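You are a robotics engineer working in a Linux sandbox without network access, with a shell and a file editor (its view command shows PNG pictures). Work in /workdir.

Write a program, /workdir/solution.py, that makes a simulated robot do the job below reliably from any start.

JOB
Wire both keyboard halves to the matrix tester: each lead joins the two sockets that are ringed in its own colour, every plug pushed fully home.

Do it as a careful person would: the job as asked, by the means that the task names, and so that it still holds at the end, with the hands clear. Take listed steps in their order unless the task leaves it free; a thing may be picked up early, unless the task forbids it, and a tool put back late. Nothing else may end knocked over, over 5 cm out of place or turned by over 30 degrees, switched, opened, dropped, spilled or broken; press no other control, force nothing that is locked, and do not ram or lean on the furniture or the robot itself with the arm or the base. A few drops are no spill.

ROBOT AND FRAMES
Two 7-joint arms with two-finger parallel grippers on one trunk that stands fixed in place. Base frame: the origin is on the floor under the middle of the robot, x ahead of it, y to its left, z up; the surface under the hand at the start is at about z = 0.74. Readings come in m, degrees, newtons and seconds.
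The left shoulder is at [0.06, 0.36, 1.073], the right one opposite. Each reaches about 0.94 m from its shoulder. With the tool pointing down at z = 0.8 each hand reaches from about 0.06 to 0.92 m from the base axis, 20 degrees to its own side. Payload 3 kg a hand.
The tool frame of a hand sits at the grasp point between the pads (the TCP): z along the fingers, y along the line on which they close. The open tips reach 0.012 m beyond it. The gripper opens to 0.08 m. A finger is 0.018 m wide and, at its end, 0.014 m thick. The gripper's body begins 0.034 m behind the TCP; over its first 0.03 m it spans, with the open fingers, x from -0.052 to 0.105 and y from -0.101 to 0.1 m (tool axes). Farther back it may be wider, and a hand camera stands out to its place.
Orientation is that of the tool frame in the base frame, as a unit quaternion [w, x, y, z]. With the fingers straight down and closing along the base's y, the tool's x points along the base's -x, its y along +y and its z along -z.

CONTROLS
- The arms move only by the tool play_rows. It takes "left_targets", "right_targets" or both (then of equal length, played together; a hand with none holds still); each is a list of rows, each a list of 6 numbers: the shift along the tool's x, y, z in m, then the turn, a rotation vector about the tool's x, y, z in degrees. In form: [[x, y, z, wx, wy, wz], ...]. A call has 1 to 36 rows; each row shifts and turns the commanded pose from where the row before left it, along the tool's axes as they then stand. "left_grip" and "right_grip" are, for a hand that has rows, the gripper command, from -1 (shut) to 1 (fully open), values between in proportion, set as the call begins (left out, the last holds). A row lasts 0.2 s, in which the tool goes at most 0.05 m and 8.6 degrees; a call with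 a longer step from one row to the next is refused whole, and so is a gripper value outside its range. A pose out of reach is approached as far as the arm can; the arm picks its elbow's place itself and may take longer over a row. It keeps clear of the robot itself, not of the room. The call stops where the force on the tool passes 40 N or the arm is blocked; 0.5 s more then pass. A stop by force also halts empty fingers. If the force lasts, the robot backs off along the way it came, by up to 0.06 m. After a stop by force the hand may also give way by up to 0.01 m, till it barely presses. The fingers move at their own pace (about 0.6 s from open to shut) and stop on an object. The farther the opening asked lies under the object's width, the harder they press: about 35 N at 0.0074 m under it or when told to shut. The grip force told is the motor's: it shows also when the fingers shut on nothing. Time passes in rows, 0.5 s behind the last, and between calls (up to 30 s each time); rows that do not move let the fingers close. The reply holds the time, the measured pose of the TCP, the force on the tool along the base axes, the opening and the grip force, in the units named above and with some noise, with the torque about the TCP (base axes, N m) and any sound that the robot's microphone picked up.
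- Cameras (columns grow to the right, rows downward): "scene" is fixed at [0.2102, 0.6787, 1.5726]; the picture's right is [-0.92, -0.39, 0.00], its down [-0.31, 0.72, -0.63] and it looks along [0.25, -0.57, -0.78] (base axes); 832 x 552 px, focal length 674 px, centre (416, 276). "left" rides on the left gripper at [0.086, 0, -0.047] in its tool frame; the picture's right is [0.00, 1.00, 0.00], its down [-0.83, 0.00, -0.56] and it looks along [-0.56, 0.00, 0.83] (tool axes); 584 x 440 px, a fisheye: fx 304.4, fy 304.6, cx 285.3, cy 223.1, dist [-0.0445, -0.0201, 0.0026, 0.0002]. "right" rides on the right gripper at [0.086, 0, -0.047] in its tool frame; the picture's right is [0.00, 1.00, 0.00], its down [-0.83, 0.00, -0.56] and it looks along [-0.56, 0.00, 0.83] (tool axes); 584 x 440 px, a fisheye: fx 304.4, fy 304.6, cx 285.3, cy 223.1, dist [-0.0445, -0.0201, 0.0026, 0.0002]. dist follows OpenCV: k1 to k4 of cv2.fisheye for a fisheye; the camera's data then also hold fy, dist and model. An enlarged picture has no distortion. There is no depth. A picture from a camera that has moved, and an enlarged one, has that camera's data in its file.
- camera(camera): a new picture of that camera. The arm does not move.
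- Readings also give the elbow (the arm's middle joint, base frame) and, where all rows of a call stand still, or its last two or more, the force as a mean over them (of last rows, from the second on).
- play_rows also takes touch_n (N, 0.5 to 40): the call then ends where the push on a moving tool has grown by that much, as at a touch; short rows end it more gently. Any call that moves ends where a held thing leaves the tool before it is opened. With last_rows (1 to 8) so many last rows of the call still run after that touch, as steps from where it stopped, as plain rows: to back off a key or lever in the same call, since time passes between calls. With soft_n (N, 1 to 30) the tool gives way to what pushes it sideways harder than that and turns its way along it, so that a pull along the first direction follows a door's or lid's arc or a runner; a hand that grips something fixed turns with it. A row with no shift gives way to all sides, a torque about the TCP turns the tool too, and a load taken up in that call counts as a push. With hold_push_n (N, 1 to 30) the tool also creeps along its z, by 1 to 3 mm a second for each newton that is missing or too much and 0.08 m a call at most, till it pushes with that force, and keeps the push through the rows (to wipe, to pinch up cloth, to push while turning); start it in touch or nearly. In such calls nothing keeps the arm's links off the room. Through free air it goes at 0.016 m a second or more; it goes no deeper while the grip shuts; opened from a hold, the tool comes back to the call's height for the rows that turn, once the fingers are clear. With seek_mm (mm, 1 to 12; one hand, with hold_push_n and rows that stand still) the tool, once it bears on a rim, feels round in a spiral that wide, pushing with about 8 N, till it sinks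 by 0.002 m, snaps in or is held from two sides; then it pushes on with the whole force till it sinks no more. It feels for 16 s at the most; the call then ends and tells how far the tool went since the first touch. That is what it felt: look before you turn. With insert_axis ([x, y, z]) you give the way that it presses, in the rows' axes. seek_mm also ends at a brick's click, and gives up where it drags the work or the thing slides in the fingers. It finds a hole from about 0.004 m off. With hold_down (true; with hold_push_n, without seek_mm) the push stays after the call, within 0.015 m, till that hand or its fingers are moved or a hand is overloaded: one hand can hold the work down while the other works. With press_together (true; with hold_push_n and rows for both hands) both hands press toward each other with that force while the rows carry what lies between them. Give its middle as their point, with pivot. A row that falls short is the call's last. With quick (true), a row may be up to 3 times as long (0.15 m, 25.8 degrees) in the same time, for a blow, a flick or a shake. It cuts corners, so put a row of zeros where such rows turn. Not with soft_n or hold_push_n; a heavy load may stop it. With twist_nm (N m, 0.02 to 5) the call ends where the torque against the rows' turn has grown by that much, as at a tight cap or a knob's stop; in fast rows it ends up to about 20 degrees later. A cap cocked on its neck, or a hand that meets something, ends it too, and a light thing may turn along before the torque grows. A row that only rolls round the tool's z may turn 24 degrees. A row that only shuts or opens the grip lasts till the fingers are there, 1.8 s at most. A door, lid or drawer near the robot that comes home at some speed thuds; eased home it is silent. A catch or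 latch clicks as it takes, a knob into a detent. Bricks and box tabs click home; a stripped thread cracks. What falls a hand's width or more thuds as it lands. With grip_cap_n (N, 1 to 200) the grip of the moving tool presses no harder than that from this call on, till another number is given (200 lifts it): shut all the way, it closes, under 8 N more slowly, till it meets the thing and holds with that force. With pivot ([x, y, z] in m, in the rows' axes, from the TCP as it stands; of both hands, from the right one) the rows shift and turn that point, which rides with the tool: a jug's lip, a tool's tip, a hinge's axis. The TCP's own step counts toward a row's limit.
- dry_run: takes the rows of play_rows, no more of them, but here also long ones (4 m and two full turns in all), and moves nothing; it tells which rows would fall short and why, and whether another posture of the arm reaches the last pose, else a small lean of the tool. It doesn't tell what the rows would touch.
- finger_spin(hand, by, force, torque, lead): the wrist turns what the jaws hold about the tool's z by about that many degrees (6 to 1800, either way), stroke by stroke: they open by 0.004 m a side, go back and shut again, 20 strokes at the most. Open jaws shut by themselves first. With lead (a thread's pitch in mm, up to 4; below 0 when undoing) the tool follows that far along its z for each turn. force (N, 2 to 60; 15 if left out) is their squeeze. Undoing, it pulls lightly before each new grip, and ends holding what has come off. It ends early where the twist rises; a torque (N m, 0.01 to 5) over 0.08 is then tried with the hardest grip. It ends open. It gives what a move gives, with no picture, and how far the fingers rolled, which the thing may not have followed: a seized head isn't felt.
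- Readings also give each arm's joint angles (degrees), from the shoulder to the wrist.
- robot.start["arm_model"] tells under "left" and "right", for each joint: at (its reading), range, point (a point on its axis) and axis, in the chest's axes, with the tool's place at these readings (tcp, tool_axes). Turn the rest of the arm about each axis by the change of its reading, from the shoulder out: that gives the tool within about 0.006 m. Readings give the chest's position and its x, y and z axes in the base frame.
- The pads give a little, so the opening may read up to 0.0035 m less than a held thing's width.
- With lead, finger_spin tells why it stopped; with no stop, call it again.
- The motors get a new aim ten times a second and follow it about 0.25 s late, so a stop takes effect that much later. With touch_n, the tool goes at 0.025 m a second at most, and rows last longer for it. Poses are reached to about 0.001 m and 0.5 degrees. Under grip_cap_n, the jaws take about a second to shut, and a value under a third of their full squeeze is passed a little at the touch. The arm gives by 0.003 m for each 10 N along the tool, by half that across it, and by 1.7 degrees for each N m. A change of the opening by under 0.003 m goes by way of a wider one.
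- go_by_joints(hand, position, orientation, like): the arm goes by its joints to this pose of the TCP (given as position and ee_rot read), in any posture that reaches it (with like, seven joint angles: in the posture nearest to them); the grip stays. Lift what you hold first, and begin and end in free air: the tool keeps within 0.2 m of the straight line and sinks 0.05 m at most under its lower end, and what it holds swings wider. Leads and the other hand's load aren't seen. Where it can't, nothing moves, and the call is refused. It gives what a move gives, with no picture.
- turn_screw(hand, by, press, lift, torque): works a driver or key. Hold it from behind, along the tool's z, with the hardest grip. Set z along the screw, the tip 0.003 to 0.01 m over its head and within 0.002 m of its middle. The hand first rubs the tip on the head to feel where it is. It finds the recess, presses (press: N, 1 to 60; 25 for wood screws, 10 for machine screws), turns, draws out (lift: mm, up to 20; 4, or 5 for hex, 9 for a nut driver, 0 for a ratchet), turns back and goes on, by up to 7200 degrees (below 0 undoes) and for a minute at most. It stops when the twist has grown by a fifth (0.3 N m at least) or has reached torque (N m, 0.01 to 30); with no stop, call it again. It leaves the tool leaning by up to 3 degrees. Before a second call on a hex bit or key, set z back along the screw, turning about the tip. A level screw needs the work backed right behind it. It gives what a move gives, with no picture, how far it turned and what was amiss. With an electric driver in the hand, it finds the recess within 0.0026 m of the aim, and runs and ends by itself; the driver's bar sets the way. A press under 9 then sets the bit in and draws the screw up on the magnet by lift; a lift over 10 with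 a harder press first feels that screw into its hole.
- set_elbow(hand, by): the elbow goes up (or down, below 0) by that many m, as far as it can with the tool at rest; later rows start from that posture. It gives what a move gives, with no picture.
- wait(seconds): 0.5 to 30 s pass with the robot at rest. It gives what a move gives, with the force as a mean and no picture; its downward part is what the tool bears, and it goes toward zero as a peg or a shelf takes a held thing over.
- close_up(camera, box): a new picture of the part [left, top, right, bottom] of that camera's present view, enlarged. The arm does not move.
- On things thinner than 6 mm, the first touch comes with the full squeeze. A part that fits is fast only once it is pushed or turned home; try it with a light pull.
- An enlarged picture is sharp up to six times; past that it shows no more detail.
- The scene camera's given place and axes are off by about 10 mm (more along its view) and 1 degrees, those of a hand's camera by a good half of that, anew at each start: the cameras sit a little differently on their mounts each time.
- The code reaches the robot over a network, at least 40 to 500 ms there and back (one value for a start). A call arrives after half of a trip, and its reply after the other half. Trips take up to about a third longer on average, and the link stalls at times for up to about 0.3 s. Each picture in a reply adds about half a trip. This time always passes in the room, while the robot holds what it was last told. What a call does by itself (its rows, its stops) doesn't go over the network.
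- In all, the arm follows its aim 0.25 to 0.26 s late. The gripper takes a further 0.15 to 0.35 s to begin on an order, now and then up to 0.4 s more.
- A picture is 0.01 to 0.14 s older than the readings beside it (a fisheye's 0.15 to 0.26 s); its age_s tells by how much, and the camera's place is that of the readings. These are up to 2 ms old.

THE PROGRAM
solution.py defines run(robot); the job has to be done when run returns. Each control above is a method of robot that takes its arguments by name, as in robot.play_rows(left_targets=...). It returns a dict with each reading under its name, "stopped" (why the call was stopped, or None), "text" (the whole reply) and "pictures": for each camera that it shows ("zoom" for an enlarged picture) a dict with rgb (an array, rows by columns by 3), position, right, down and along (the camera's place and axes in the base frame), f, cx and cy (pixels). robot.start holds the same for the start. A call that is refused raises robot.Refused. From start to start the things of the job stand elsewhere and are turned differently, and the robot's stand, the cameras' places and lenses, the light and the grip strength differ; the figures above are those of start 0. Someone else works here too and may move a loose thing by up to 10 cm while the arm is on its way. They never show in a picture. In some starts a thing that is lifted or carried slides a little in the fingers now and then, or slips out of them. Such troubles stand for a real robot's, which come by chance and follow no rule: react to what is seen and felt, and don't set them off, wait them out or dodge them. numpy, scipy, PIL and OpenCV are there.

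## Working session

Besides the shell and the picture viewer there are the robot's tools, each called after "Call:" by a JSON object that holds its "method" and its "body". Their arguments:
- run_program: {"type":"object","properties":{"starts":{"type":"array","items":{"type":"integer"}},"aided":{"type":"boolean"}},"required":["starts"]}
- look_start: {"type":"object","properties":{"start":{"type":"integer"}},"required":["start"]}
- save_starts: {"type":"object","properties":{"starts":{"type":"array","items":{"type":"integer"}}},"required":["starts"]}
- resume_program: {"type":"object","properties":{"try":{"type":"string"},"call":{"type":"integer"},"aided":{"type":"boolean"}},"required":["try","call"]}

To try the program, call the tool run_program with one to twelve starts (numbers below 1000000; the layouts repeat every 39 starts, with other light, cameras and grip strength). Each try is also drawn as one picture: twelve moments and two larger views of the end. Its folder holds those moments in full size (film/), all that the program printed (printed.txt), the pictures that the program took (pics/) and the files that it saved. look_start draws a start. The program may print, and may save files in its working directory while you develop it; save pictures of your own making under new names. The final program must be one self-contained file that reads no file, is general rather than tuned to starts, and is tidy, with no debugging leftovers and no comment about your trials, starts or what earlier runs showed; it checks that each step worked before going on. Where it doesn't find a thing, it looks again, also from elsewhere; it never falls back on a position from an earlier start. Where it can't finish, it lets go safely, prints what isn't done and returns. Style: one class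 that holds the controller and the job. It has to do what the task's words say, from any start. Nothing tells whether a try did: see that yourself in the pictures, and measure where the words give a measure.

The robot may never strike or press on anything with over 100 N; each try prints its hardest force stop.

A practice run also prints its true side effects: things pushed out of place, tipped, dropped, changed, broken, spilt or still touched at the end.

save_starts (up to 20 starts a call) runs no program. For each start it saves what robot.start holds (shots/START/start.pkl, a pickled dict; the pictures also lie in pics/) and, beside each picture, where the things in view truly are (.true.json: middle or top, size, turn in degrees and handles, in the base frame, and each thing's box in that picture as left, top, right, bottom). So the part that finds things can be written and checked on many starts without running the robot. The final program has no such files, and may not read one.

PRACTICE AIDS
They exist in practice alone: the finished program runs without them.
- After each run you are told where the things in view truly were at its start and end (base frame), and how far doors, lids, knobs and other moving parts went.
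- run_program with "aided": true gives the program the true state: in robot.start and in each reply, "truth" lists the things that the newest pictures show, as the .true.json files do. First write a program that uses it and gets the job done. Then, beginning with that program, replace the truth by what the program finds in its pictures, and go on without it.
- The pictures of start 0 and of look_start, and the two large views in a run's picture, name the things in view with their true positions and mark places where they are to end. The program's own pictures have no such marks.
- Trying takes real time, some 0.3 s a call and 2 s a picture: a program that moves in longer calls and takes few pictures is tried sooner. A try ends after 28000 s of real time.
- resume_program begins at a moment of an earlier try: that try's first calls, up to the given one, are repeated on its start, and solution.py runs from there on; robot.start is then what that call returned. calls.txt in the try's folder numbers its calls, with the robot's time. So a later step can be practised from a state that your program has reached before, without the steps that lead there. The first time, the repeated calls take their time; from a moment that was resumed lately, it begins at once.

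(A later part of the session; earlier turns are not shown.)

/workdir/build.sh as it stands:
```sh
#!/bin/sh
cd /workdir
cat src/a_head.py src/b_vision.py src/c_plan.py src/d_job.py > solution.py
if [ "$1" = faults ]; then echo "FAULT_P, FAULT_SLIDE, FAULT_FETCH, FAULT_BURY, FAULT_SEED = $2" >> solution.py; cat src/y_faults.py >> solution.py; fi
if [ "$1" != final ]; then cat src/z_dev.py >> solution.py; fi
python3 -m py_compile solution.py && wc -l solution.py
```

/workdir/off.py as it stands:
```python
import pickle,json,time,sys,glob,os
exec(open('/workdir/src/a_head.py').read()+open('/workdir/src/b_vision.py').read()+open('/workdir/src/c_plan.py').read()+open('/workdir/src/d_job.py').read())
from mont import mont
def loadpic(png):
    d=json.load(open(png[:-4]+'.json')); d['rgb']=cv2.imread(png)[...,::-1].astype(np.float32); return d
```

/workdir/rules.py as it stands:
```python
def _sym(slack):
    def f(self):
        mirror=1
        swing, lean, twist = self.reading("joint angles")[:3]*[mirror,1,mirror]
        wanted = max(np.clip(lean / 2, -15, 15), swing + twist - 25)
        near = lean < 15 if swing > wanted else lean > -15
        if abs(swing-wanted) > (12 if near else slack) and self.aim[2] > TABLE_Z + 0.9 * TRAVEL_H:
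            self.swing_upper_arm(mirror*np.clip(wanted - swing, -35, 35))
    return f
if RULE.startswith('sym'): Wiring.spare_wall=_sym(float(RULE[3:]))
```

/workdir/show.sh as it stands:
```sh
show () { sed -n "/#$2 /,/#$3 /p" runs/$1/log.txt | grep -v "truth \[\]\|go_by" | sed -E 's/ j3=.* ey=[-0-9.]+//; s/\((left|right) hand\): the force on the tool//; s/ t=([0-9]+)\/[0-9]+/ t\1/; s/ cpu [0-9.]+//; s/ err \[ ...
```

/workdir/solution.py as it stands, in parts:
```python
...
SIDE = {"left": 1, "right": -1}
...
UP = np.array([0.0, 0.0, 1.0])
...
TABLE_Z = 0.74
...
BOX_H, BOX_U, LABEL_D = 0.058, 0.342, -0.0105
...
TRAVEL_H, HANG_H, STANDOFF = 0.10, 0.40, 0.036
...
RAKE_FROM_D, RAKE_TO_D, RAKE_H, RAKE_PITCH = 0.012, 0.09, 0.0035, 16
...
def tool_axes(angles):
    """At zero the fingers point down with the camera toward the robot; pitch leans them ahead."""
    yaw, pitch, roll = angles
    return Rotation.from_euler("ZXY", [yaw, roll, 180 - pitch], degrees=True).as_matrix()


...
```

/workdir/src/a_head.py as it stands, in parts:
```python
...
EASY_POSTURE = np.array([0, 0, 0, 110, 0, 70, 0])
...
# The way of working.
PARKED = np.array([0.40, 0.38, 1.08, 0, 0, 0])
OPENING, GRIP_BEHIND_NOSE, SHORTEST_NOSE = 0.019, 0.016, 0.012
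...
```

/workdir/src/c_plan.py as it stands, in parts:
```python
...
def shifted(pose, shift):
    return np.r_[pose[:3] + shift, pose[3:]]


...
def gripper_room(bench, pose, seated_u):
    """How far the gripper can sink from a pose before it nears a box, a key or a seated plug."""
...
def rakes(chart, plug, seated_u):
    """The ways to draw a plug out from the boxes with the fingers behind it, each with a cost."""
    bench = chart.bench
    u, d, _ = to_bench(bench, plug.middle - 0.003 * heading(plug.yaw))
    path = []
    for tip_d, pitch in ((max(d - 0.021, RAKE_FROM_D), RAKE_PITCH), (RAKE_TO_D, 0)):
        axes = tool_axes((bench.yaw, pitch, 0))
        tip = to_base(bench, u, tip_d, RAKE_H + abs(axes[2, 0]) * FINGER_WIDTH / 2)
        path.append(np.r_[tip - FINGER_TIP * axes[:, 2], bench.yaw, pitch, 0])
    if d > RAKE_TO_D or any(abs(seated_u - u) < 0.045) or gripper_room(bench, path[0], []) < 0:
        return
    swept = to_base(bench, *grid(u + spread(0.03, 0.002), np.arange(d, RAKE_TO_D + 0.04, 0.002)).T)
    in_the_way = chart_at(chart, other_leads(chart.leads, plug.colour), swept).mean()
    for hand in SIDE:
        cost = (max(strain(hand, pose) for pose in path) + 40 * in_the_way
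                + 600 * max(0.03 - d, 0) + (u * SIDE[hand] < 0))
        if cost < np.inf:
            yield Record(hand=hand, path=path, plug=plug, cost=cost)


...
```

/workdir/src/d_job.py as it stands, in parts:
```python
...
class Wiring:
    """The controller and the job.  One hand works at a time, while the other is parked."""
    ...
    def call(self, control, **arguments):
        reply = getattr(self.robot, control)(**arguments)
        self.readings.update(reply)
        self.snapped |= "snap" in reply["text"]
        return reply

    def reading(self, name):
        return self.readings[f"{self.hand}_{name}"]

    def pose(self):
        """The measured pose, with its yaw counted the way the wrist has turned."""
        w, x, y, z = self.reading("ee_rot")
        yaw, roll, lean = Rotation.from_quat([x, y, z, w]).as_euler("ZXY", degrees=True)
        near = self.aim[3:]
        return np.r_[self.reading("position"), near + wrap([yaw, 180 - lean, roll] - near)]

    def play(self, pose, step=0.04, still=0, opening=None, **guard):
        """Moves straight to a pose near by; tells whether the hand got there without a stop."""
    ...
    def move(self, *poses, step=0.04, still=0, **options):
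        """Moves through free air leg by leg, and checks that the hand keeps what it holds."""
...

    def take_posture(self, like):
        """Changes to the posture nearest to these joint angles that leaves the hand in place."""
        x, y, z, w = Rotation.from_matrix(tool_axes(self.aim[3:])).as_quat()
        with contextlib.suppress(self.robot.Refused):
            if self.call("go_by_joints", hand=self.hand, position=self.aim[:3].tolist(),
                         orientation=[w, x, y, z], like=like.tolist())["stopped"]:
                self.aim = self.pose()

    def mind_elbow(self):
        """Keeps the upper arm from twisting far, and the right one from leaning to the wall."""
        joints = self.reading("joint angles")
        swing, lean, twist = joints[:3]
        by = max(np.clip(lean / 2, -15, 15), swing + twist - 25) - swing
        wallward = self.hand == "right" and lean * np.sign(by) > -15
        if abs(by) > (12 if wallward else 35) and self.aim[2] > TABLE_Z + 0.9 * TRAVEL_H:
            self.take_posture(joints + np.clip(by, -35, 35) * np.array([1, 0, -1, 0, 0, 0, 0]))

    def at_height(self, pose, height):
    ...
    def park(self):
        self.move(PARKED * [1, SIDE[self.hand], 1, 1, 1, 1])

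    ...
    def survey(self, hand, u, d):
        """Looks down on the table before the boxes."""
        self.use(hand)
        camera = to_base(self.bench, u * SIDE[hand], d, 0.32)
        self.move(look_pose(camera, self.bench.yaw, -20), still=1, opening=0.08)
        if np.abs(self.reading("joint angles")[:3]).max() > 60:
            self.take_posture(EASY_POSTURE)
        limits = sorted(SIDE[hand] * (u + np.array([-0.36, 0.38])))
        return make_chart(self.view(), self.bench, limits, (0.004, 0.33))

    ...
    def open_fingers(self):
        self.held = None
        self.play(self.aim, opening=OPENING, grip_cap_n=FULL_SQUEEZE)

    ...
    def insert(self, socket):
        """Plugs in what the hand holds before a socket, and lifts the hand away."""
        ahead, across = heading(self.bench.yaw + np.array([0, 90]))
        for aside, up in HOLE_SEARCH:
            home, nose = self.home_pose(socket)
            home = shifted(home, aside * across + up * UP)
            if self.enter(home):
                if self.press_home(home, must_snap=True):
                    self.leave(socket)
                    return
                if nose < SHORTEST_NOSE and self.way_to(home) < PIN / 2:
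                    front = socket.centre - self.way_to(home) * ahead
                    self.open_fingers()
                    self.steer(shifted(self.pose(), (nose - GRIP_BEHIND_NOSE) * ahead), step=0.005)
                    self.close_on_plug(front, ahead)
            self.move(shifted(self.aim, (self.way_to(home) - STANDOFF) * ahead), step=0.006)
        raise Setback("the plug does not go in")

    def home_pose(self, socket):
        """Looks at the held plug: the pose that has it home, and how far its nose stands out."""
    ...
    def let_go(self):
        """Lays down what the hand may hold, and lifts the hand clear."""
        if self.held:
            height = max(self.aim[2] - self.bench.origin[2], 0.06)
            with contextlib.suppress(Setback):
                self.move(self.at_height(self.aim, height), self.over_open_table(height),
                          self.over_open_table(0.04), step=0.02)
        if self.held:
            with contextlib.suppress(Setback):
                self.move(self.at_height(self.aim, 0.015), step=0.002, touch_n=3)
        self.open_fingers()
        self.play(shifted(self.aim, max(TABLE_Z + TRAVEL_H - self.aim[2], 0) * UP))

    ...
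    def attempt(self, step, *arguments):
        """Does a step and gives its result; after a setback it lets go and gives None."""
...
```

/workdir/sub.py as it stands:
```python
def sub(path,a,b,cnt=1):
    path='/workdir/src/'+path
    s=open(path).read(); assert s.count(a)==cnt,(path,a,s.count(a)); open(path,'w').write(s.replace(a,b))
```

```bash
cd /workdir; cat arm.py; sed -n 1,60p t44.py; grep "#56 " runs/019_start62/log.txt | cut -c150-400; grep -n "" runs/019_start62/calls.txt | sed -n 52,60p; . ./show.sh; grep -A9 "^> rake_out" runs/019_start372/log.txt | grep -v truth | sed -E 's/ err \[[^]]*\]//; s/ t=([0-9]+)\/[0-9]+//' | cut -c1-150
```

```text
from off import *
import re
np.set_printoptions(suppress=True,precision=3,linewidth=200)
_S=pickle.load(open('/workdir/shots/5/start.pkl','rb'))
CH=np.array([0,0,1.0728])
def fk(hand,q):
    m=_S['arm_model'][hand]; R=np.eye(3); t=np.zeros(3); P=[];A=[]
    for k in range(7):
        p=R@np.array(m['point'][k])+t; a=R@unit(np.array(m['axis'][k]))
        P.append(p+CH);A.append(a)
        D=Rotation.from_rotvec(a*np.radians(q[k]-m['at'][k])).as_matrix()
        R=D@R; t=D@(t-p)+p
    return R@np.array(m['tcp'])+t+CH, R@np.array(m['tool_axes']).T, np.array(P),np.array(A)
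def step(hand,q,pose,W=np.ones(7),it=4):
    for _ in range(it):
        p,R,P,A=fk(hand,q)
        e=np.r_[pose[:3]-p,Rotation.from_matrix(tool_axes(pose[3:])@R.T).as_rotvec()]
        J=np.r_[np.cross(A,p-P).T,A.T]
        q=q+np.degrees(W*(J.T@np.linalg.solve((J*W)@J.T+1e-3*np.eye(6),e)))
    return q
def follow(hand,q,start,poses,W=np.ones(7),trace=None):
    for pose in poses:
        n=int(max(np.linalg.norm((pose-start)[:3])/0.02,np.abs(pose-start)[3:].sum()/6,1))
        for p in np.linspace(start,pose,n+1)[1:]:
            q=step(hand,q,p,W,2)
            if trace is not None: trace.append(q)
        start=pose
    return q
def solve(hand,pose,like):
    def f(q):
        p,R,_,_=fk(hand,q)
        return np.r_[1e4*(pose[:3]-p),3e3*Rotation.from_matrix(tool_axes(pose[3:])@R.T).as_rotvec(),np.radians(q-like)]
    return least_squares(f,step(hand,np.array(like,float),pose,it=6)).x
if __name__=='__main__':
  for run,a,b in (('012_start5',262,296),('012_start5',324,356)):
    q=None
    for line in open(f'runs/{run}/log.txt'):
        m=re.match(r'\s+#(\d+) t=\S+ r (\d+) rows \((.*?)\).*j3=(\S+) ey=(\S+)',line)
        g=re.match(r'\s+#(\d+) go_by',line)
        if g and a<=int(g[1])<=b:
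            bear=bearing(pose[:3]-[0.06,-0.36,0]); q=solve('right',pose,np.array([bear,10,0,120,0,50,bear])); print('reset',q)
        if m:
            new=np.array(m[3].split(),float)
            if q is not None and int(m[1])<=b:
                q=follow('right',q,pose,[new])
                if int(m[2])>8: print(m[1],new[:4],'real',m[4],m[5],'sim %.0f %.2f'%(q[2],fk('right',q)[2][3][1]),q.round())
            pose=new
# offline arm simulation of whole pick/carry cycles, both hands, with joint limits
import sys
from arm import *
from arm import _S
HAND=sys.argv[3]; sg=-SIDE[HAND]; CY=0.05*sg; rng=np.random.default_rng(int(sys.argv[1])); RULE=sys.argv[4]
LIM=np.array(_S['arm_model'][HAND]['range'],float)
AX=np.array([unit(np.array(a,float)) for a in _S['arm_model'][HAND]['axis']]); PT=np.array(_S['arm_model'][HAND]['point'],float); AT=np.array(_S['arm_model'][HAND]['at'],float)
TCP=np.array(_S['arm_model'][HAND]['tcp']); TA=np.array(_S['arm_model'][HAND]['tool_axes']).T
KK=np.array([[[0,-a[2],a[1]],[a[2],0,-a[0]],[-a[1],a[0],0]] for a in AX]); K2=KK@KK
def fk(hand,q):
    th=np.radians(q-AT); Ds=np.eye(3)+np.sin(th)[:,None,None]*KK+(1-np.cos(th))[:,None,None]*K2
    R=np.eye(3); t=np.zeros(3); P=np.empty((7,3)); A=np.empty((7,3))
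    for k in range(7):
        P[k]=R@PT[k]+t; A[k]=R@AX[k]; R=R@Ds[k]; t=P[k]-R@PT[k]
    return R@TCP+t+CH,R@TA,P+CH,A
def err(R1,R):
    M=R1@R.T; return 0.5*np.array([M[2,1]-M[1,2],M[0,2]-M[2,0],M[1,0]-M[0,1]])
def jac(q,p1,R1):
    p,R,P,A=fk(HAND,q); return np.r_[np.cross(A,p-P).T,A.T],np.r_[p1-p,err(R1,R)]
def ik(q,p1,R1,it,like=None):
    for _ in range(it):
        J,e=jac(q,p1,R1); W=np.ones(7)
        for _ in range(3):
            pull=np.zeros(7) if like is None else 0.5*W*np.radians(like-q)
            d=np.degrees(pull+W*(J.T@np.linalg.solve((J*W)@J.T+1e-5*np.eye(6),e-J@pull)))
            out=((q+d<LIM[:,0])&(q<=LIM[:,0]+1e-6)|(q+d>LIM[:,1])&(q>=LIM[:,1]-1e-6))&(W>0)
            if not out.any(): break
            W[out]=0
        d*=min(1,15/max(np.abs(d).max(),1e-9))
        q=np.clip(q+d,*LIM.T)
    return q
class Fake:
    class Refused(Exception): pass
    def __init__(s):
        s.q=np.array(_S[HAND+'_joint angles'],float); s.p,s.R,_,_=fk(HAND,s.q); s.log=[]; s.resets=0; s.calls=0; s.dev=[]; s.tr=[]
        s.start=s.reply(); s.start.update({k.replace(HAND,'right'):v for k,v in s.start.items()})
    def reply(s):
        p,R,P,A=fk(HAND,s.q); x,y,z,w=Rotation.from_matrix(R).as_quat()
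        return {HAND+'_position':p,HAND+'_ee_rot':[w,x,y,z],HAND+'_joint angles':s.q,HAND+'_width':0.011,'text':'','stopped':None}
    def note(s):
        p,R,P,A=fk(HAND,s.q); b=sg*bearing(p-[.06,-.36*sg,0]); s.log.append((sg*(P[3][1]-CY)+0.47+0.0008*max(b,0),s.tag,s.q.round(),p.round(2)))
    def play_rows(s,**k):
        s.calls+=1
        for r in k[HAND+'_targets']:
            s.p=s.p+s.R@r[:3]; s.R=s.R@Rotation.from_rotvec(r[3:],degrees=True).as_matrix(); s.q=ik(s.q,s.p,s.R,3); s.note()
        if np.linalg.norm(fk(HAND,s.q)[0]-s.p)>0.002: s.q=ik(s.q,s.p,s.R,12)
        s.tr.append('%s %s %s'%(s.tag,s.q.round(),np.r_[s.p.round(2),round(Rotation.from_matrix(s.R).as_euler('ZXY',degrees=True)[0])]))
        return s.reply()
    def go_by_joints(s,hand,position,orientation,like):
        s.resets+=1; q0=s.q; like=np.array(like); s.q=ik(ik(np.clip(like,*LIM.T),s.p,s.R,12,like),s.p,s.R,6); s.note()
        s.tr.append('   swing %s'%s.q.round()); s.dev.append((np.linalg.norm(fk(HAND,(q0+s.q)/2)[0]-s.p),bool(W.held)))
        return s.reply()
exec(open('rules.py').read())
res=[]; fails=0
for trial in range(int(sys.argv[2])):
    F=Fake(); W=Wiring(F); W.hand=HAND; W.aim=W.pose(); F.tag='park'
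    bench=W.bench=Record(origin=np.array([rng.choice([.523,.573,.623,.673,.773]),CY,0.74]),yaw=0)
    plan=[]
    while len(plan)<4:
        su=sg*rng.choice(SOCKET_U[8:]); sock=Record(u=su,hand=HAND,centre=to_base(bench,su,0,SOCKET_H))
w 2 (right hand): the arm was blocked (forearm on something outside); the commanded pos 
52:52 105.0 s play_rows
53:53 107.3 s play_rows
54:54 112.2 s play_rows
55:55 115.7 s play_rows
56:56 117.2 s play_rows
57:57 118.8 s play_rows
58:58 120.0 s play_rows
59:59 121.2 s play_rows
60:60 122.5 s play_rows
> rake_out {hand=left plug={colour=pink middle=(0.5110 0.0800 0.7458) yaw=77 match=0.8583} cost=11.57}
> park
  #67 r 3 rows (0.4088 -0.2898 1.0319 0.2 -9.8 0.1) F [0.4, -0.1, -0.1] w 0.0801 j3=-7,-27,17,2 ey=-0.327   
  #68 r 3 rows (0.4001 -0.3808 1.0782 0.2 0.1 -0.0) F [0.7, 0.9, -0.6] w 0.0801 j3=-12,-39,7,-8 ey=-0.322   
  #69 l 4 rows (0.4352 0.2778 0.9996 -0.1 5.4 0.2) F [-0.8, -0.5, 0.4] w 0.002 j3=-14,-29,29,-0 ey=0.297  grip=-0.93  
  #70 l 4 rows (0.4719 0.1784 0.9178 -0.1 10.4 0.1) F [0.1, 1.5, 0.3] w 0.002 j3=-23,-6,48,26 ey=0.313  grip=-0.93  
  #71 l 4 rows (0.5075 0.0776 0.8384 0.1 15.9 0.2) F [0.0, 0.2, 0.6] w 0.002 j3=-6,24,34,82 ey=0.331  grip=-0.93  
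  #72 l 12 rows (0.5093 0.0773 0.7809 0.0 15.9 0.1) F [0.5, 0.0, -1.0] w 0.002 j3=1,32,26,93 ey=0.321  ch_n=6  
  #73 l 8 rows (0.5078 0.0769 0.7695 0.0 15.9 0.1) F [-0.6, -0.1, 0.1] w 0.002 j3=2,34,25,95 ey=0.320  ch_n=3  
  #74 l 9 rows (0.5088 0.0773 0.7651 -0.3 15.9 -0.4) F [0.4, 0.5, -0.2] w 0.002 j3=2,35,24,96 ey=0.318  ch_n=3 STOP row 6 (left hand): the force on th
--
> rake_out {hand=right plug={colour=pink middle=(0.4925 -0.2659 0.7458) yaw=-82.5 match=0.9584} cost=0.3097}
  #83 r 3 rows (0.4627 -0.2320 0.9135 -0.1 -1.9 -0.0) F [-0.9, 0.1, 0.2] w 0.0024 j3=-5,-5,23,14 ey=-0.333  grip=-0.93  
  #84 r 3 rows (0.5079 -0.2627 0.8407 -0.4 16.1 -0.1) F [0.6, 0.6, 0.1] w 0.0024 j3=3,12,2,53 ey=-0.348  grip=-0.93  
  #85 r 12 rows (0.5083 -0.2625 0.7812 -0.3 16.0 0.0) F [0.2, -0.6, 0.1] w 0.0024 j3=27,25,-24,66 ey=-0.298  ch_n=6  
  #86 r 8 rows (0.5074 -0.2634 0.7694 0.2 16.0 -0.0) F [-0.1, 0.0, 0.3] w 0.0024 j3=31,29,-27,66 ey=-0.282  ch_n=3  
  #87 r 9 rows (0.5077 -0.2634 0.7604 -0.3 16.0 0.0) F [-0.9, 0.6, 0.6] w 0.0018 j3=33,31,-29,67 ey=-0.272  ch_n=3 STOP row 9 (right hand): the force 
  #88 r 19 rows (0.4335 -0.2635 0.7563 -0.1 0.0 -0.1) F [0.2, -0.6, 0.1] w 0.0019 j3=-9,22,14,46 ey=-0.371  ch_n=10  
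  #89 r 5 rows (0.4339 -0.2640 0.8387 -0.2 0.0 0.0) F [-1.7, -0.6, -0.1] w 0.0019 j3=-29,4,41,21 ey=-0.353   
> survey right 0.2 0.17
  #90 go_by_joints {} [  2.   4.  10. 159.  -8.  19.  21.] [-10.   3.  23. 159.  -4.  19.  18.] [-0.1  0.1  0.2] 174.0 None None
```

```bash
cd /workdir; python3 - <<'E'
from sub import sub
sub('d_job.py','''        self.open_fingers()
        self.play(shifted(self.aim, max(TABLE_Z + TRAVEL_H - self.aim[2], 0) * UP))
''','''        self.open_fingers()
        for _ in range(3):
            risen = self.play(shifted(self.aim, max(TABLE_Z + TRAVEL_H - self.aim[2], 0) * UP))
            self.play(shifted(self.aim, [0, -0.04 * SIDE[self.hand], 0]), step=0.005, touch_n=10)
            if risen:
                break
''')
sub('d_job.py','''        """Lays down what the hand may hold, and lifts the hand clear."""''','''        """Lays down what the hand may hold, and takes the hand up and away from the wall."""''')
sub('d_job.py','''        if np.abs(self.reading("joint angles")[:3]).max() > 60:''','''        if np.abs(np.take(self.reading("joint angles"), [0, 1, 2, 4])).max() > 60:''')
sub('c_plan.py','''    if d > RAKE_TO_D or any(abs(seated_u - u) < 0.045) or gripper_room(bench, path[0], []) < 0:
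        return
''','''    if (d > RAKE_TO_D or abs(u) > BOX_U + 0.04 or any(abs(seated_u - u) < 0.045)
            or gripper_room(bench, path[0], seated_u) < 0):
        return
''')
E
./build.sh; cat >> solution.py <<'E'

def run(robot):
    w = Wiring(robot)
    w.bench = Record(origin=np.array([0.523, 0.05, 0.74]), yaw=0.0); w.table = {"right": np.array([100., 120, 140])}
    def J(): print(np.round(w.pose(), 3), w.reading("joint angles"), w.reading("elbow"), w.readings.get("stopped"))
    J(); w.let_go(); J()
    for k in range(2):
        w.attempt(w.survey, "right", 0.2, 0.17); J()
    w.attempt(w.park); J()
E
```

```text
1317 solution.py
```

Call:
{"method": "resume_program", "body": {"try": "runs/019_start62", "call": 56}}

```text
start 62: the program ran to its end; ended at 151 s after 20 calls; force stops 0; side effects: none; picture: runs/020_start62/film.png
truly, at the start (base frame, m): red lead middle [0.418, 0.309, 0.744]; red plug middle [0.369, 0.141, 0.746], turned -10.0 degrees; red plug middle [0.485, 0.47, 0.746], turned -123.0 degrees; orange lead middle [0.294, 0.366, 0.743]; orange plug middle [0.283, 0.191, 0.746], turned -4.0 degrees; orange plug middle [0.304, 0.54, 0.746], turned -4.0 degrees; yellow lead middle [0.464, 0.316, 0.743]; yellow plug middle [0.492, 0.144, 0.746], turned 8.0 degrees; yellow plug middle [0.433, 0.488, 0.746], turned 6.0 degrees; green lead middle [0.237, 0.153, 0.743]; green plug middle [0.24, -0.022, 0.746], turned 1.0 degrees; green plug middle [0.235, 0.327, 0.746], turned 1.0 degrees; blue lead middle [0.356, -0.201, 0.743]; blue plug middle [0.365, -0.026, 0.746], turned -3.0 degrees; blue plug middle [0.347, -0.376, 0.746], turned -3.0 degrees; purple lead middle [0.285, -0.271, 0.743]
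truly, at the end (base frame, m): red lead middle [0.418, 0.309, 0.744]; red plug middle [0.369, 0.141, 0.746], turned -10.0 degrees; red plug middle [0.485, 0.47, 0.746], turned -123.0 degrees; orange lead middle [0.294, 0.366, 0.743]; orange plug middle [0.283, 0.191, 0.746], turned -4.0 degrees; orange plug middle [0.304, 0.54, 0.746], turned -4.0 degrees; yellow lead middle [0.464, 0.316, 0.743]; yellow plug middle [0.492, 0.144, 0.746], turned 8.0 degrees; yellow plug middle [0.433, 0.488, 0.746], turned 6.0 degrees; green lead middle [0.237, 0.153, 0.743]; green plug middle [0.24, -0.022, 0.746], turned 1.0 degrees; blue lead middle [0.356, -0.201, 0.743]; blue plug middle [0.365, -0.026, 0.746], turned -3.0 degrees; blue plug middle [0.347, -0.376, 0.746], turned -3.0 degrees; purple lead middle [0.285, -0.271, 0.743]; purple plug middle [0.251, -0.099, 0.746], turned 11.0 degrees
[ 0.476 -0.432  0.769  0.636 12.057 -0.528] [-29.3, 30.1, 30.8, 137.2, 104.5, -14.9, -110.9] [0.2725, -0.431, 1.3111] stopped in row 2 (right hand): the arm was blocked (forearm on something outside); the commanded pose is now the measured one
[ 0.477 -0.309  0.841  0.928 12.28  -1.022] [-30.0, 26.6, 50.7, 134.9, 119.5, -28.2, -111.2] [0.2533, -0.3999, 1.3313] None
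Setback: the right hand did not get there
[ 0.463 -0.234  0.871  0.65   6.19  -0.724] [5.3, 21.5, 17.7, 122.3, 162.8, -32.7, -144.9] [0.2441, -0.3161, 1.3366] None
Setback: the right hand did not get there
[ 0.461 -0.204  0.869  1.01   6.649 -0.403] [11.5, 22.3, 15.1, 120.8, 163.6, -32.7, -142.4] [0.2435, -0.3001, 1.3358] None
Setback: the right hand did not get there
[ 0.457 -0.182  0.874  1.036  7.453  0.047] [13.8, 21.9, 16.0, 120.5, 162.7, -32.8, -138.5] [0.2401, -0.2923, 1.3359] None
```

```bash
cd /workdir; tail -9 solution.py > exp3.py; python3 - <<'E'
from sub import sub
sub('d_job.py','''    def take_posture(self, like):
        """Changes to the posture nearest to these joint angles that leaves the hand in place."""
        x, y, z, w = Rotation.from_matrix(tool_axes(self.aim[3:])).as_quat()
        with contextlib.suppress(self.robot.Refused):
            if self.call("go_by_joints", hand=self.hand, position=self.aim[:3].tolist(),
                         orientation=[w, x, y, z], like=like.tolist())["stopped"]:
                self.aim = self.pose()
''','''    def take_posture(self, like, pose):
        """Goes by the joints to a pose, in the posture nearest to the given joint angles."""
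        x, y, z, w = Rotation.from_matrix(tool_axes(pose[3:])).as_quat()
        with contextlib.suppress(self.robot.Refused):
            reply = self.call("go_by_joints", hand=self.hand, position=pose[:3].tolist(),
                              orientation=[w, x, y, z], like=like.tolist())
            self.aim = self.pose() if reply["stopped"] else pose
''')
sub('d_job.py','''            self.take_posture(joints + np.clip(by, -35, 35) * np.array([1, 0, -1, 0, 0, 0, 0]))
''','''            change = np.clip(by, -35, 35) * np.array([1, 0, -1, 0, 0, 0, 0])
            self.take_posture(joints + change, self.aim)
''')
sub('d_job.py','''        if np.abs(np.take(self.reading("joint angles"), [0, 1, 2, 4])).max() > 60:
            self.take_posture(EASY_POSTURE)
''','''        if np.abs(self.reading("joint angles")[:3]).max() > 60:
            self.take_posture(EASY_POSTURE, self.aim)
''')
sub('d_job.py','''            if risen:
                break
''','''            if risen:
                break
        wrist_flipped = abs(self.reading("joint angles")[4]) > 90
        if wrist_flipped:
            self.play(shifted(self.aim, TRAVEL_H * UP))
            self.take_posture(EASY_POSTURE, PARKED[self.hand])
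''')
sub('d_job.py','''        self.move(PARKED * [1, SIDE[self.hand], 1, 1, 1, 1])''','''        self.move(PARKED[self.hand])''')
sub('a_head.py','''PARKED = np.array([0.40, 0.38, 1.08, 0, 0, 0])''','''PARKED = {hand: np.array([0.40, 0.38 * side, 1.08, 0, 0, 0]) for hand, side in SIDE.items()}''')
E
./build.sh; cat exp3.py >> solution.py; python3 -m py_compile solution.py; tail -10 solution.py | head -3
```

```text
1322 solution.py
    log("END real %.0f" % (time.time() - _T0))

def run(robot):
```

Call:
{"method": "resume_program", "body": {"try": "runs/019_start62", "call": 56}}

```text
start 62: the program ran to its end; ended at 148 s after 17 calls; force stops 0; side effects: none; picture: runs/021_start62/film.png
truly, at the start (base frame, m): red lead middle [0.418, 0.309, 0.744]; red plug middle [0.369, 0.141, 0.746], turned -10.0 degrees; red plug middle [0.485, 0.47, 0.746], turned -123.0 degrees; orange lead middle [0.294, 0.366, 0.743]; orange plug middle [0.283, 0.191, 0.746], turned -4.0 degrees; orange plug middle [0.304, 0.54, 0.746], turned -4.0 degrees; yellow lead middle [0.464, 0.316, 0.743]; yellow plug middle [0.492, 0.144, 0.746], turned 8.0 degrees; yellow plug middle [0.433, 0.488, 0.746], turned 6.0 degrees; green lead middle [0.237, 0.153, 0.743]; green plug middle [0.24, -0.022, 0.746], turned 1.0 degrees; green plug middle [0.235, 0.327, 0.746], turned 1.0 degrees; blue lead middle [0.356, -0.201, 0.743]; blue plug middle [0.365, -0.026, 0.746], turned -3.0 degrees; blue plug middle [0.347, -0.376, 0.746], turned -3.0 degrees; purple lead middle [0.285, -0.271, 0.743]
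truly, at the end (base frame, m): red lead middle [0.418, 0.309, 0.744]; red plug middle [0.369, 0.141, 0.746], turned -10.0 degrees; red plug middle [0.485, 0.47, 0.746], turned -123.0 degrees; orange lead middle [0.294, 0.366, 0.743]; orange plug middle [0.283, 0.191, 0.746], turned -4.0 degrees; orange plug middle [0.304, 0.54, 0.746], turned -4.0 degrees; yellow lead middle [0.464, 0.316, 0.743]; yellow plug middle [0.492, 0.144, 0.746], turned 8.0 degrees; yellow plug middle [0.433, 0.488, 0.746], turned 6.0 degrees; green lead middle [0.237, 0.153, 0.743]; green plug middle [0.24, -0.022, 0.746], turned 1.0 degrees; green plug middle [0.235, 0.327, 0.746], turned 1.0 degrees; blue lead middle [0.356, -0.201, 0.743]; blue plug middle [0.365, -0.026, 0.746], turned -3.0 degrees; blue plug middle [0.347, -0.376, 0.746], turned -3.0 degrees; purple lead middle [0.285, -0.271, 0.743]
[ 0.476 -0.432  0.769  0.636 12.057 -0.528] [-29.3, 30.1, 30.8, 137.2, 104.5, -14.9, -110.9] [0.2725, -0.431, 1.3111] stopped in row 2 (right hand): the arm was blocked (forearm on something outside); the commanded pose is now the measured one
[ 0.4   -0.38   1.08  -0.115  0.115 -0.229] [-31.5, -42.3, 25.2, 152.4, 17.8, 68.0, -19.1] [-0.0562, -0.2504, 1.3567] None
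[  0.42   -0.149   0.987  -0.093 -19.923  -0.133] [-28.7, -9.9, 54.5, 135.8, 17.0, 69.5, 15.4] [0.0837, -0.2992, 1.3918] None
[  0.418  -0.15    0.987  -0.113 -19.81   -0.02 ] [-3.6, -7.1, 30.0, 136.6, 12.9, 68.2, 19.0] [0.0911, -0.3236, 1.393] None
[ 0.399 -0.378  1.082  0.     0.115  0.115] [-12.1, -39.0, 8.1, 152.8, 5.7, 65.9, -8.2] [-0.0701, -0.3192, 1.3696] None
```

```bash
cd /workdir; cat src/y_faults.py; cp -r src src_v5
```

```text
# ---- fault injection (development only)
_FR = [None]
_FETCHED = [0]
_play0 = Wiring.play
def _play(self, pose, *a, **k):
    if _FR[0] is None:
        _FR[0] = np.random.default_rng(int(abs(self.robot.start["left_position"][0] * 1e4 + self.robot.start["left_force"][0] * 10)) + FAULT_SEED)
    if self.held and "touch_n" not in k and "opening" not in k and self.aim[2] > 0.80 and _FR[0].random() < FAULT_P:
        log("!! FAULT drop at", _short(self.aim))
        self.call("play_rows", **{self.hand + "_targets": [[0.0] * 6], self.hand + "_grip": -0.6})
        self.call("play_rows", **{self.hand + "_targets": [[0.0] * 6], self.hand + "_grip": -1})
    return _play0(self, pose, *a, **k)
Wiring.play = _play
_close0 = Wiring.close_on_plug
def _close(self, nose, axis):
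    if self.aim[2] < 0.765 and _FR[0].random() < FAULT_SLIDE:
        along, up, tilt = _FR[0].uniform(-0.005, 0.005), _FR[0].uniform(0, 0.003), _FR[0].uniform(-8, 12)
        log("!! FAULT slide %.1f %.1f %.0f" % (along * 1e3, up * 1e3, tilt))
        before = self.pose()
        self.play(self.aim + np.r_[along * axis + up * UP, 0, tilt, 0], step=0.002, touch_n=4)
        _close0(self, nose, axis)
        centred = tool_axes(before[3:]) * [1, 0, 1]
        self.held = Record(nose=(nose - before[:3]) @ centred, axis=unit(axis @ centred))
        self.play(self.aim + np.r_[0.008 * UP, 0, 0, 0]); self.play(self.aim - np.r_[0, 0, 0, 0, tilt, 0])
    else:
        _close0(self, nose, axis)
Wiring.close_on_plug = _close
if FAULT_BURY:
    Wiring.urgent = lambda self, choices: []
    _choices2 = Wiring.choices
    def _choices3(self, chart, plugs, sockets):
        r = _choices2(self, chart, plugs, sockets)
        for g in r:
            g.cost += 80 * (0.15 - to_bench(self.bench, g.plug.middle)[1]) if not g.doubtful else 0
        return r
    Wiring.choices = _choices3
_choices0 = Wiring.choices
def _choices1(self, chart, plugs, sockets):
    r = _choices0(self, chart, plugs, sockets)
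    f = [g for g in r if g.fetch and not g.doubtful]
    if FAULT_FETCH and not _FETCHED[0] and r:
        for socket in sockets:
            other = Record(**{**vars(socket), "hand": "left" if socket.hand == "right" else "right"})
            for g in r:
                if g.socket is socket and g.landing and not g.doubtful and not _FETCHED[0] and len(self.tried) > 6:
                    alt = cheapest([x for x in grasps(self.bench, g.plug, socket, self.seated_u()) if x.hand != socket.hand])
                    if alt:
                        g.hand, g.pose, g.cost, g.fetch = alt.hand, alt.pose, -1, True
                        _FETCHED[0] = 1
                        log("!! FAULT fetch")
    return r
Wiring.choices = _choices1
```

```bash
cd /workdir; ./build.sh faults "0.015, 0.25, 0, 0, 3"
```

```text
1377 solution.py
```

Call:
{"method": "run_program", "body": {"starts": [59,61,62,63,64,65,66,196], "aided": true}}

```text
start 59: the program ran to its end; ended at 979 s after 667 calls; force stops 0; side effects: rig purple a on the floor; rig purple b on the floor; picture: runs/022_start59/film.png
truly, at the start (base frame, m): red lead middle [0.583, 0.269, 0.743]; red plug middle [0.592, 0.1, 0.746], turned -13.0 degrees; red plug middle [0.577, 0.436, 0.746], turned -16.0 degrees; orange lead middle [0.445, 0.23, 0.743]; orange plug middle [0.462, 0.055, 0.746], turned 5.0 degrees; orange plug middle [0.427, 0.404, 0.746], turned 5.0 degrees; yellow lead middle [0.585, 0.203, 0.744]; yellow plug middle [0.556, 0.03, 0.746], turned -7.0 degrees; yellow plug middle [0.61, 0.376, 0.746], turned -6.0 degrees; green lead middle [0.495, 0.275, 0.743]; green plug middle [0.495, 0.1, 0.746], turned 0.0 degrees; green plug middle [0.495, 0.45, 0.746], turned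 0.0 degrees; blue lead middle [0.604, -0.298, 0.743]; blue plug middle [0.577, -0.125, 0.746], turned 8.0 degrees; blue plug middle [0.63, -0.471, 0.746], turned 8.0 degrees; purple lead middle [0.43, -0.126, 0.743]
truly, at the end (base frame, m): red lead middle [0.626, 0.209, 0.757]; red plug middle [0.712, 0.13, 0.778], turned -92.0 degrees; red plug middle [0.712, 0.28, 0.778], turned -150.0 degrees; orange lead middle [0.638, 0.204, 0.765]; orange plug middle [0.712, 0.316, 0.778], turned -116.0 degrees; orange plug middle [0.712, 0.094, 0.778], turned 110.0 degrees; yellow lead middle [0.626, 0.139, 0.757]; yellow plug middle [0.712, 0.058, 0.778], turned -127.0 degrees; yellow plug middle [0.712, 0.208, 0.778], turned -87.0 degrees; green lead middle [0.638, 0.132, 0.765]; green plug middle [0.712, 0.244, 0.778], turned -105.0 degrees; green plug middle [0.712, 0.022, 0.778], turned 84.0 degrees; blue lead middle [0.641, -0.134, 0.757]; blue plug middle [0.712, -0.022, 0.778], turned -82.0 degrees; blue plug middle [0.712, -0.244, 0.778], turned -102.0 degrees; purple lead middle [0.185, -0.548, 0.006]
Setback: the plug has left the fingers
No plug for the right side can be taken as it lies.
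No plug for the right side can be taken as it lies.
No plug for the right side can be taken as it lies.
No plug for the right side can be taken as it lies.
The job is not done.  Leads not wired: purple

start 61: the program ran to its end; ended at 859 s after 608 calls; force stops 0; side effects: none; picture: runs/022_start61/film.png
truly, at the start (base frame, m): red lead middle [0.585, 0.174, 0.743]; red plug middle [0.634, 0.008, 0.746], turned 7.0 degrees; red plug middle [0.528, 0.337, 0.746], turned 15.0 degrees; orange lead middle [0.471, 0.306, 0.743]; orange plug middle [0.418, 0.146, 0.746], turned -3.0 degrees; orange plug middle [0.53, 0.464, 0.746], turned -12.0 degrees; yellow lead middle [0.607, 0.241, 0.744]; yellow plug middle [0.557, 0.074, 0.746], turned -105.0 degrees; yellow plug middle [0.643, 0.412, 0.746], turned -14.0 degrees; green lead middle [0.454, 0.316, 0.744]; green plug middle [0.481, 0.144, 0.746], turned 7.0 degrees; green plug middle [0.439, 0.49, 0.746], turned 5.0 degrees; blue lead middle [0.508, -0.141, 0.743]; blue plug middle [0.505, 0.034, 0.746], turned 0.0 degrees; blue plug middle [0.51, -0.316, 0.746], turned 0.0 degrees; purple lead middle [0.535, -0.264, 0.743]
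truly, at the end (base frame, m): red lead middle [0.576, 0.26, 0.756]; red plug middle [0.662, 0.18, 0.778], turned -94.0 degrees; red plug middle [0.662, 0.33, 0.778], turned -63.0 degrees; orange lead middle [0.588, 0.252, 0.764]; orange plug middle [0.662, 0.144, 0.778], turned 102.0 degrees; orange plug middle [0.662, 0.366, 0.778], turned -38.0 degrees; yellow lead middle [0.576, 0.189, 0.758]; yellow plug middle [0.662, 0.258, 0.778], turned 176.0 degrees; yellow plug middle [0.662, 0.108, 0.778], turned 80.0 degrees; green lead middle [0.588, 0.183, 0.768]; green plug middle [0.662, 0.294, 0.778], turned -89.0 degrees; green plug middle [0.662, 0.072, 0.778], turned -90.0 degrees; blue lead middle [0.589, -0.085, 0.762]; blue plug middle [0.662, -0.194, 0.778], turned -34.0 degrees; blue plug middle [0.662, 0.028, 0.778], turned 126.0 degrees; purple lead middle [0.576, -0.08, 0.757]
All eight leads are wired.

start 62: the program ran to its end; ended at 1194 s after 638 calls; force stops 0; side effects: none; picture: runs/022_start62/film.png
truly, at the start (base frame, m): red lead middle [0.418, 0.309, 0.744]; red plug middle [0.369, 0.141, 0.746], turned -10.0 degrees; red plug middle [0.485, 0.47, 0.746], turned -123.0 degrees; orange lead middle [0.294, 0.366, 0.743]; orange plug middle [0.283, 0.191, 0.746], turned -4.0 degrees; orange plug middle [0.304, 0.54, 0.746], turned -4.0 degrees; yellow lead middle [0.464, 0.316, 0.743]; yellow plug middle [0.492, 0.144, 0.746], turned 8.0 degrees; yellow plug middle [0.433, 0.488, 0.746], turned 6.0 degrees; green lead middle [0.237, 0.153, 0.743]; green plug middle [0.24, -0.022, 0.746], turned 1.0 degrees; green plug middle [0.235, 0.327, 0.746], turned 1.0 degrees; blue lead middle [0.356, -0.201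, 0.743]; blue plug middle [0.365, -0.026, 0.746], turned -3.0 degrees; blue plug middle [0.347, -0.376, 0.746], turned -3.0 degrees; purple lead middle [0.285, -0.271, 0.743]
truly, at the end (base frame, m): red lead middle [0.426, 0.261, 0.757]; red plug middle [0.512, 0.33, 0.778], turned 141.0 degrees; red plug middle [0.512, 0.18, 0.778], turned 68.0 degrees; orange lead middle [0.438, 0.254, 0.765]; orange plug middle [0.512, 0.366, 0.778], turned 101.0 degrees; orange plug middle [0.512, 0.144, 0.778], turned 119.0 degrees; yellow lead middle [0.425, 0.187, 0.758]; yellow plug middle [0.512, 0.108, 0.778], turned 173.0 degrees; yellow plug middle [0.512, 0.258, 0.778], turned -55.0 degrees; green lead middle [0.438, 0.182, 0.765]; green plug middle [0.512, 0.294, 0.778], turned 116.0 degrees; green plug middle [0.512, 0.072, 0.778], turned -71.0 degrees; blue lead middle [0.441, -0.086, 0.758]; blue plug middle [0.512, -0.194, 0.778], turned 51.0 degrees; blue plug middle [0.512, 0.028, 0.778], turned 92.0 degrees; purple lead middle [0.424, -0.08, 0.761]
Setback: the fingers met something on their way down
All eight leads are wired.

start 63: the program ran to its end; ended at 1100 s after 718 calls; force stops 0; side effects: none; picture: runs/022_start63/film.png
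truly, at the start (base frame, m): red lead middle [0.518, 0.191, 0.743]; red plug middle [0.534, 0.017, 0.746], turned 2.0 degrees; red plug middle [0.502, 0.365, 0.746], turned 5.0 degrees; orange lead middle [0.42, 0.224, 0.743]; orange plug middle [0.357, 0.063, 0.746], turned -35.0 degrees; orange plug middle [0.439, 0.396, 0.746], turned -3.0 degrees; yellow lead middle [0.583, 0.214, 0.743]; yellow plug middle [0.607, 0.041, 0.746], turned 10.0 degrees; yellow plug middle [0.559, 0.387, 0.746], turned 7.0 degrees; green lead middle [0.436, 0.148, 0.743]; green plug middle [0.423, -0.026, 0.746], turned -7.0 degrees; green plug middle [0.447, 0.323, 0.746], turned -4.0 degrees; blue lead middle [0.628, -0.33, 0.743]; blue plug middle [0.603, -0.157, 0.746], turned 8.0 degrees; blue plug middle [0.653, -0.503, 0.746], turned 8.0 degrees; purple lead middle [0.449, -0.199, 0.743]
truly, at the end (base frame, m): red lead middle [0.575, 0.158, 0.758]; red plug middle [0.662, 0.23, 0.778], turned -99.0 degrees; red plug middle [0.662, 0.08, 0.778], turned -97.0 degrees; orange lead middle [0.587, 0.151, 0.765]; orange plug middle [0.662, 0.266, 0.778], turned 91.0 degrees; orange plug middle [0.662, 0.044, 0.778], turned 80.0 degrees; yellow lead middle [0.575, 0.08, 0.758]; yellow plug middle [0.662, 0.158, 0.778], turned 89.0 degrees; yellow plug middle [0.662, 0.008, 0.778], turned 91.0 degrees; green lead middle [0.587, 0.078, 0.766]; green plug middle [0.662, -0.028, 0.778], turned 83.0 degrees; green plug middle [0.662, 0.194, 0.778], turned -91.0 degrees; blue lead middle [0.593, -0.183, 0.758]; blue plug middle [0.662, -0.072, 0.778], turned 90.0 degrees; blue plug middle [0.662, -0.294, 0.778], turned 91.0 degrees; purple lead middle [0.575, -0.177, 0.758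]
Setback: the plug has left the fingers
Setback: the plug has left the fingers
Setback: the plug has left the fingers
Setback: the plug has left the fingers
Setback: the plug has left the fingers
All eight leads are wired.

start 64: the program ran to its end; ended at 955 s after 651 calls; force stops 0; side effects: none; picture: runs/022_start64/film.png
truly, at the start (base frame, m): red lead middle [0.408, 0.247, 0.743]; red plug middle [0.413, 0.072, 0.746], turned 1.0 degrees; red plug middle [0.403, 0.422, 0.746], turned 1.0 degrees; orange lead middle [0.304, 0.322, 0.743]; orange plug middle [0.293, 0.147, 0.746], turned -4.0 degrees; orange plug middle [0.315, 0.497, 0.746], turned -4.0 degrees; yellow lead middle [0.458, 0.32, 0.743]; yellow plug middle [0.48, 0.147, 0.746], turned 7.0 degrees; yellow plug middle [0.435, 0.494, 0.746], turned 7.0 degrees; green lead middle [0.35, 0.256, 0.743]; green plug middle [0.336, 0.082, 0.746], turned -5.0 degrees; green plug middle [0.365, 0.431, 0.746], turned -5.0 degrees; blue lead middle [0.412, -0.22, 0.743]; blue plug middle [0.42, -0.045, 0.746], turned -3.0 degrees; blue plug middle [0.405, -0.395, 0.746], turned -3.0 degrees; purple lead middle [0.347, -0.272, 0.743]
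truly, at the end (base frame, m): red lead middle [0.476, 0.261, 0.757]; red plug middle [0.562, 0.18, 0.778], turned -90.0 degrees; red plug middle [0.562, 0.33, 0.778], turned 89.0 degrees; orange lead middle [0.487, 0.254, 0.765]; orange plug middle [0.562, 0.366, 0.778], turned 123.0 degrees; orange plug middle [0.562, 0.144, 0.778], turned -79.0 degrees; yellow lead middle [0.475, 0.189, 0.758]; yellow plug middle [0.562, 0.108, 0.778], turned -90.0 degrees; yellow plug middle [0.562, 0.258, 0.778], turned -8.0 degrees; green lead middle [0.487, 0.182, 0.767]; green plug middle [0.562, 0.294, 0.778], turned -179.0 degrees; green plug middle [0.562, 0.072, 0.778], turned 167.0 degrees; blue lead middle [0.488, -0.086, 0.764]; blue plug middle [0.562, 0.028, 0.778], turned -167.0 degrees; blue plug middle [0.562, -0.194, 0.778], turned -43.0 degrees; purple lead middle [0.476, -0.077, 0.756]
Setback: the plug has left the fingers
Setback: the fingers did not close on one plug
All eight leads are wired.

start 65: the program ran to its end; ended at 900 s after 598 calls; force stops 0; side effects: none; picture: runs/022_start65/film.png
truly, at the start (base frame, m): red lead middle [0.52, 0.246, 0.742]; red plug middle [0.517, 0.071, 0.746], turned -2.0 degrees; red plug middle [0.525, 0.421, 0.746], turned 2.0 degrees; orange lead middle [0.399, 0.269, 0.743]; orange plug middle [0.41, 0.094, 0.746], turned 3.0 degrees; orange plug middle [0.389, 0.444, 0.746], turned 3.0 degrees; yellow lead middle [0.633, 0.289, 0.743]; yellow plug middle [0.611, 0.115, 0.746], turned -11.0 degrees; yellow plug middle [0.654, 0.463, 0.746], turned -8.0 degrees; green lead middle [0.548, 0.248, 0.743]; green plug middle [0.56, 0.077, 0.746], turned -2.0 degrees; green plug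 middle [0.476, 0.399, 0.746], turned -48.0 degrees; blue lead middle [0.604, -0.137, 0.744]; blue plug middle [0.608, 0.038, 0.746], turned -2.0 degrees; blue plug middle [0.602, -0.311, 0.746], turned -9.0 degrees; purple lead middle [0.503, -0.222, 0.743]
truly, at the end (base frame, m): red lead middle [0.576, 0.26, 0.756]; red plug middle [0.662, 0.33, 0.778], turned 117.0 degrees; red plug middle [0.662, 0.18, 0.778], turned 53.0 degrees; orange lead middle [0.588, 0.254, 0.764]; orange plug middle [0.662, 0.366, 0.778], turned 124.0 degrees; orange plug middle [0.662, 0.144, 0.778], turned 67.0 degrees; yellow lead middle [0.594, 0.159, 0.757]; yellow plug middle [0.662, 0.108, 0.778], turned 44.0 degrees; yellow plug middle [0.662, 0.258, 0.778], turned -6.0 degrees; green lead middle [0.589, 0.184, 0.767]; green plug middle [0.662, 0.072, 0.778], turned 90.0 degrees; green plug middle [0.662, 0.294, 0.778], turned 90.0 degrees; blue lead middle [0.591, -0.086, 0.757]; blue plug middle [0.662, 0.028, 0.778], turned -89.0 degrees; blue plug middle [0.662, -0.194, 0.778], turned 91.0 degrees; purple lead middle [0.575, -0.076, 0.759]
All eight leads are wired.

start 66: the program ran to its end; ended at 972 s after 569 calls; force stops 0; side effects: none; picture: runs/022_start66/film.png
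truly, at the start (base frame, m): red lead middle [0.367, 0.197, 0.743]; red plug middle [0.367, 0.022, 0.746], turned -1.0 degrees; red plug middle [0.368, 0.372, 0.746], turned -1.0 degrees; orange lead middle [0.285, 0.194, 0.743]; orange plug middle [0.288, 0.019, 0.746], turned 1.0 degrees; orange plug middle [0.282, 0.369, 0.746], turned 1.0 degrees; yellow lead middle [0.49, 0.249, 0.743]; yellow plug middle [0.434, 0.083, 0.746], turned -17.0 degrees; yellow plug middle [0.547, 0.414, 0.746], turned -19.0 degrees; green lead middle [0.316, 0.263, 0.743]; green plug middle [0.302, 0.088, 0.746], turned -1.0 degrees; green plug middle [0.33, 0.437, 0.746], turned -5.0 degrees; blue lead middle [0.418, -0.31, 0.743]; blue plug middle [0.364, -0.143, 0.746], turned 18.0 degrees; blue plug middle [0.472, -0.476, 0.746], turned 18.0 degrees; purple lead middle [0.253, -0.24, 0.743]
truly, at the end (base frame, m): red lead middle [0.426, 0.213, 0.757]; red plug middle [0.512, 0.28, 0.778], turned 119.0 degrees; red plug middle [0.512, 0.13, 0.778], turned 90.0 degrees; orange lead middle [0.437, 0.201, 0.767]; orange plug middle [0.512, 0.094, 0.778], turned -63.0 degrees; orange plug middle [0.512, 0.316, 0.778], turned -90.0 degrees; yellow lead middle [0.425, 0.136, 0.757]; yellow plug middle [0.512, 0.058, 0.778], turned 97.0 degrees; yellow plug middle [0.512, 0.208, 0.778], turned -89.0 degrees; green lead middle [0.437, 0.132, 0.767]; green plug middle [0.512, 0.244, 0.778], turned -94.0 degrees; green plug middle [0.512, 0.022, 0.778], turned 140.0 degrees; blue lead middle [0.439, -0.136, 0.761]; blue plug middle [0.512, -0.244, 0.778], turned -11.0 degrees; blue plug middle [0.512, -0.022, 0.778], turned -25.0 degrees; purple lead middle [0.424, -0.131,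 0.762]
All eight leads are wired.

start 196: the program ran to its end; ended at 953 s after 642 calls; force stops 0; side effects: none; picture: runs/022_start196/film.png
truly, at the start (base frame, m): red lead middle [0.627, 0.162, 0.743]; red plug middle [0.636, -0.012, 0.746], turned 3.0 degrees; red plug middle [0.618, 0.337, 0.746], turned 3.0 degrees; orange lead middle [0.506, 0.242, 0.743]; orange plug middle [0.524, 0.068, 0.746], turned 5.0 degrees; orange plug middle [0.482, 0.416, 0.746], turned 9.0 degrees; yellow lead middle [0.704, 0.17, 0.743]; yellow plug middle [0.721, -0.004, 0.746], turned 5.0 degrees; yellow plug middle [0.687, 0.345, 0.746], turned 5.0 degrees; green lead middle [0.546, 0.139, 0.743]; green plug middle [0.538, -0.036, 0.746], turned -3.0 degrees; green plug middle [0.553, 0.314, 0.746], turned -3.0 degrees; blue lead middle [0.728, -0.389, 0.743]; blue plug middle [0.709, -0.215, 0.746], turned 6.0 degrees; blue plug middle [0.747, -0.563, 0.746], turned 6.0 degrees; purple lead middle [0.504, -0.214, 0.743]
truly, at the end (base frame, m): red lead middle [0.681, 0.15, 0.762]; red plug middle [0.762, 0.23, 0.778], turned 167.0 degrees; red plug middle [0.762, 0.08, 0.778], turned -37.0 degrees; orange lead middle [0.687, 0.155, 0.764]; orange plug middle [0.762, 0.044, 0.778], turned -116.0 degrees; orange plug middle [0.762, 0.266, 0.778], turned -63.0 degrees; yellow lead middle [0.676, 0.088, 0.757]; yellow plug middle [0.762, 0.158, 0.778], turned -106.0 degrees; yellow plug middle [0.762, 0.008, 0.778], turned -68.0 degrees; green lead middle [0.687, 0.082, 0.767]; green plug middle [0.762, 0.194, 0.778], turned 152.0 degrees; green plug middle [0.762, -0.028, 0.778], turned -23.0 degrees; blue lead middle [0.69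, -0.185, 0.758]; blue plug middle [0.762, -0.072, 0.778], turned -90.0 degrees; blue plug middle [0.762, -0.294, 0.778], turned -69.0 degrees; purple lead middle [0.674, -0.179, 0.76]
Setback: the plug has left the fingers
Setback: the plug has left the fingers
All eight leads are wired.
```

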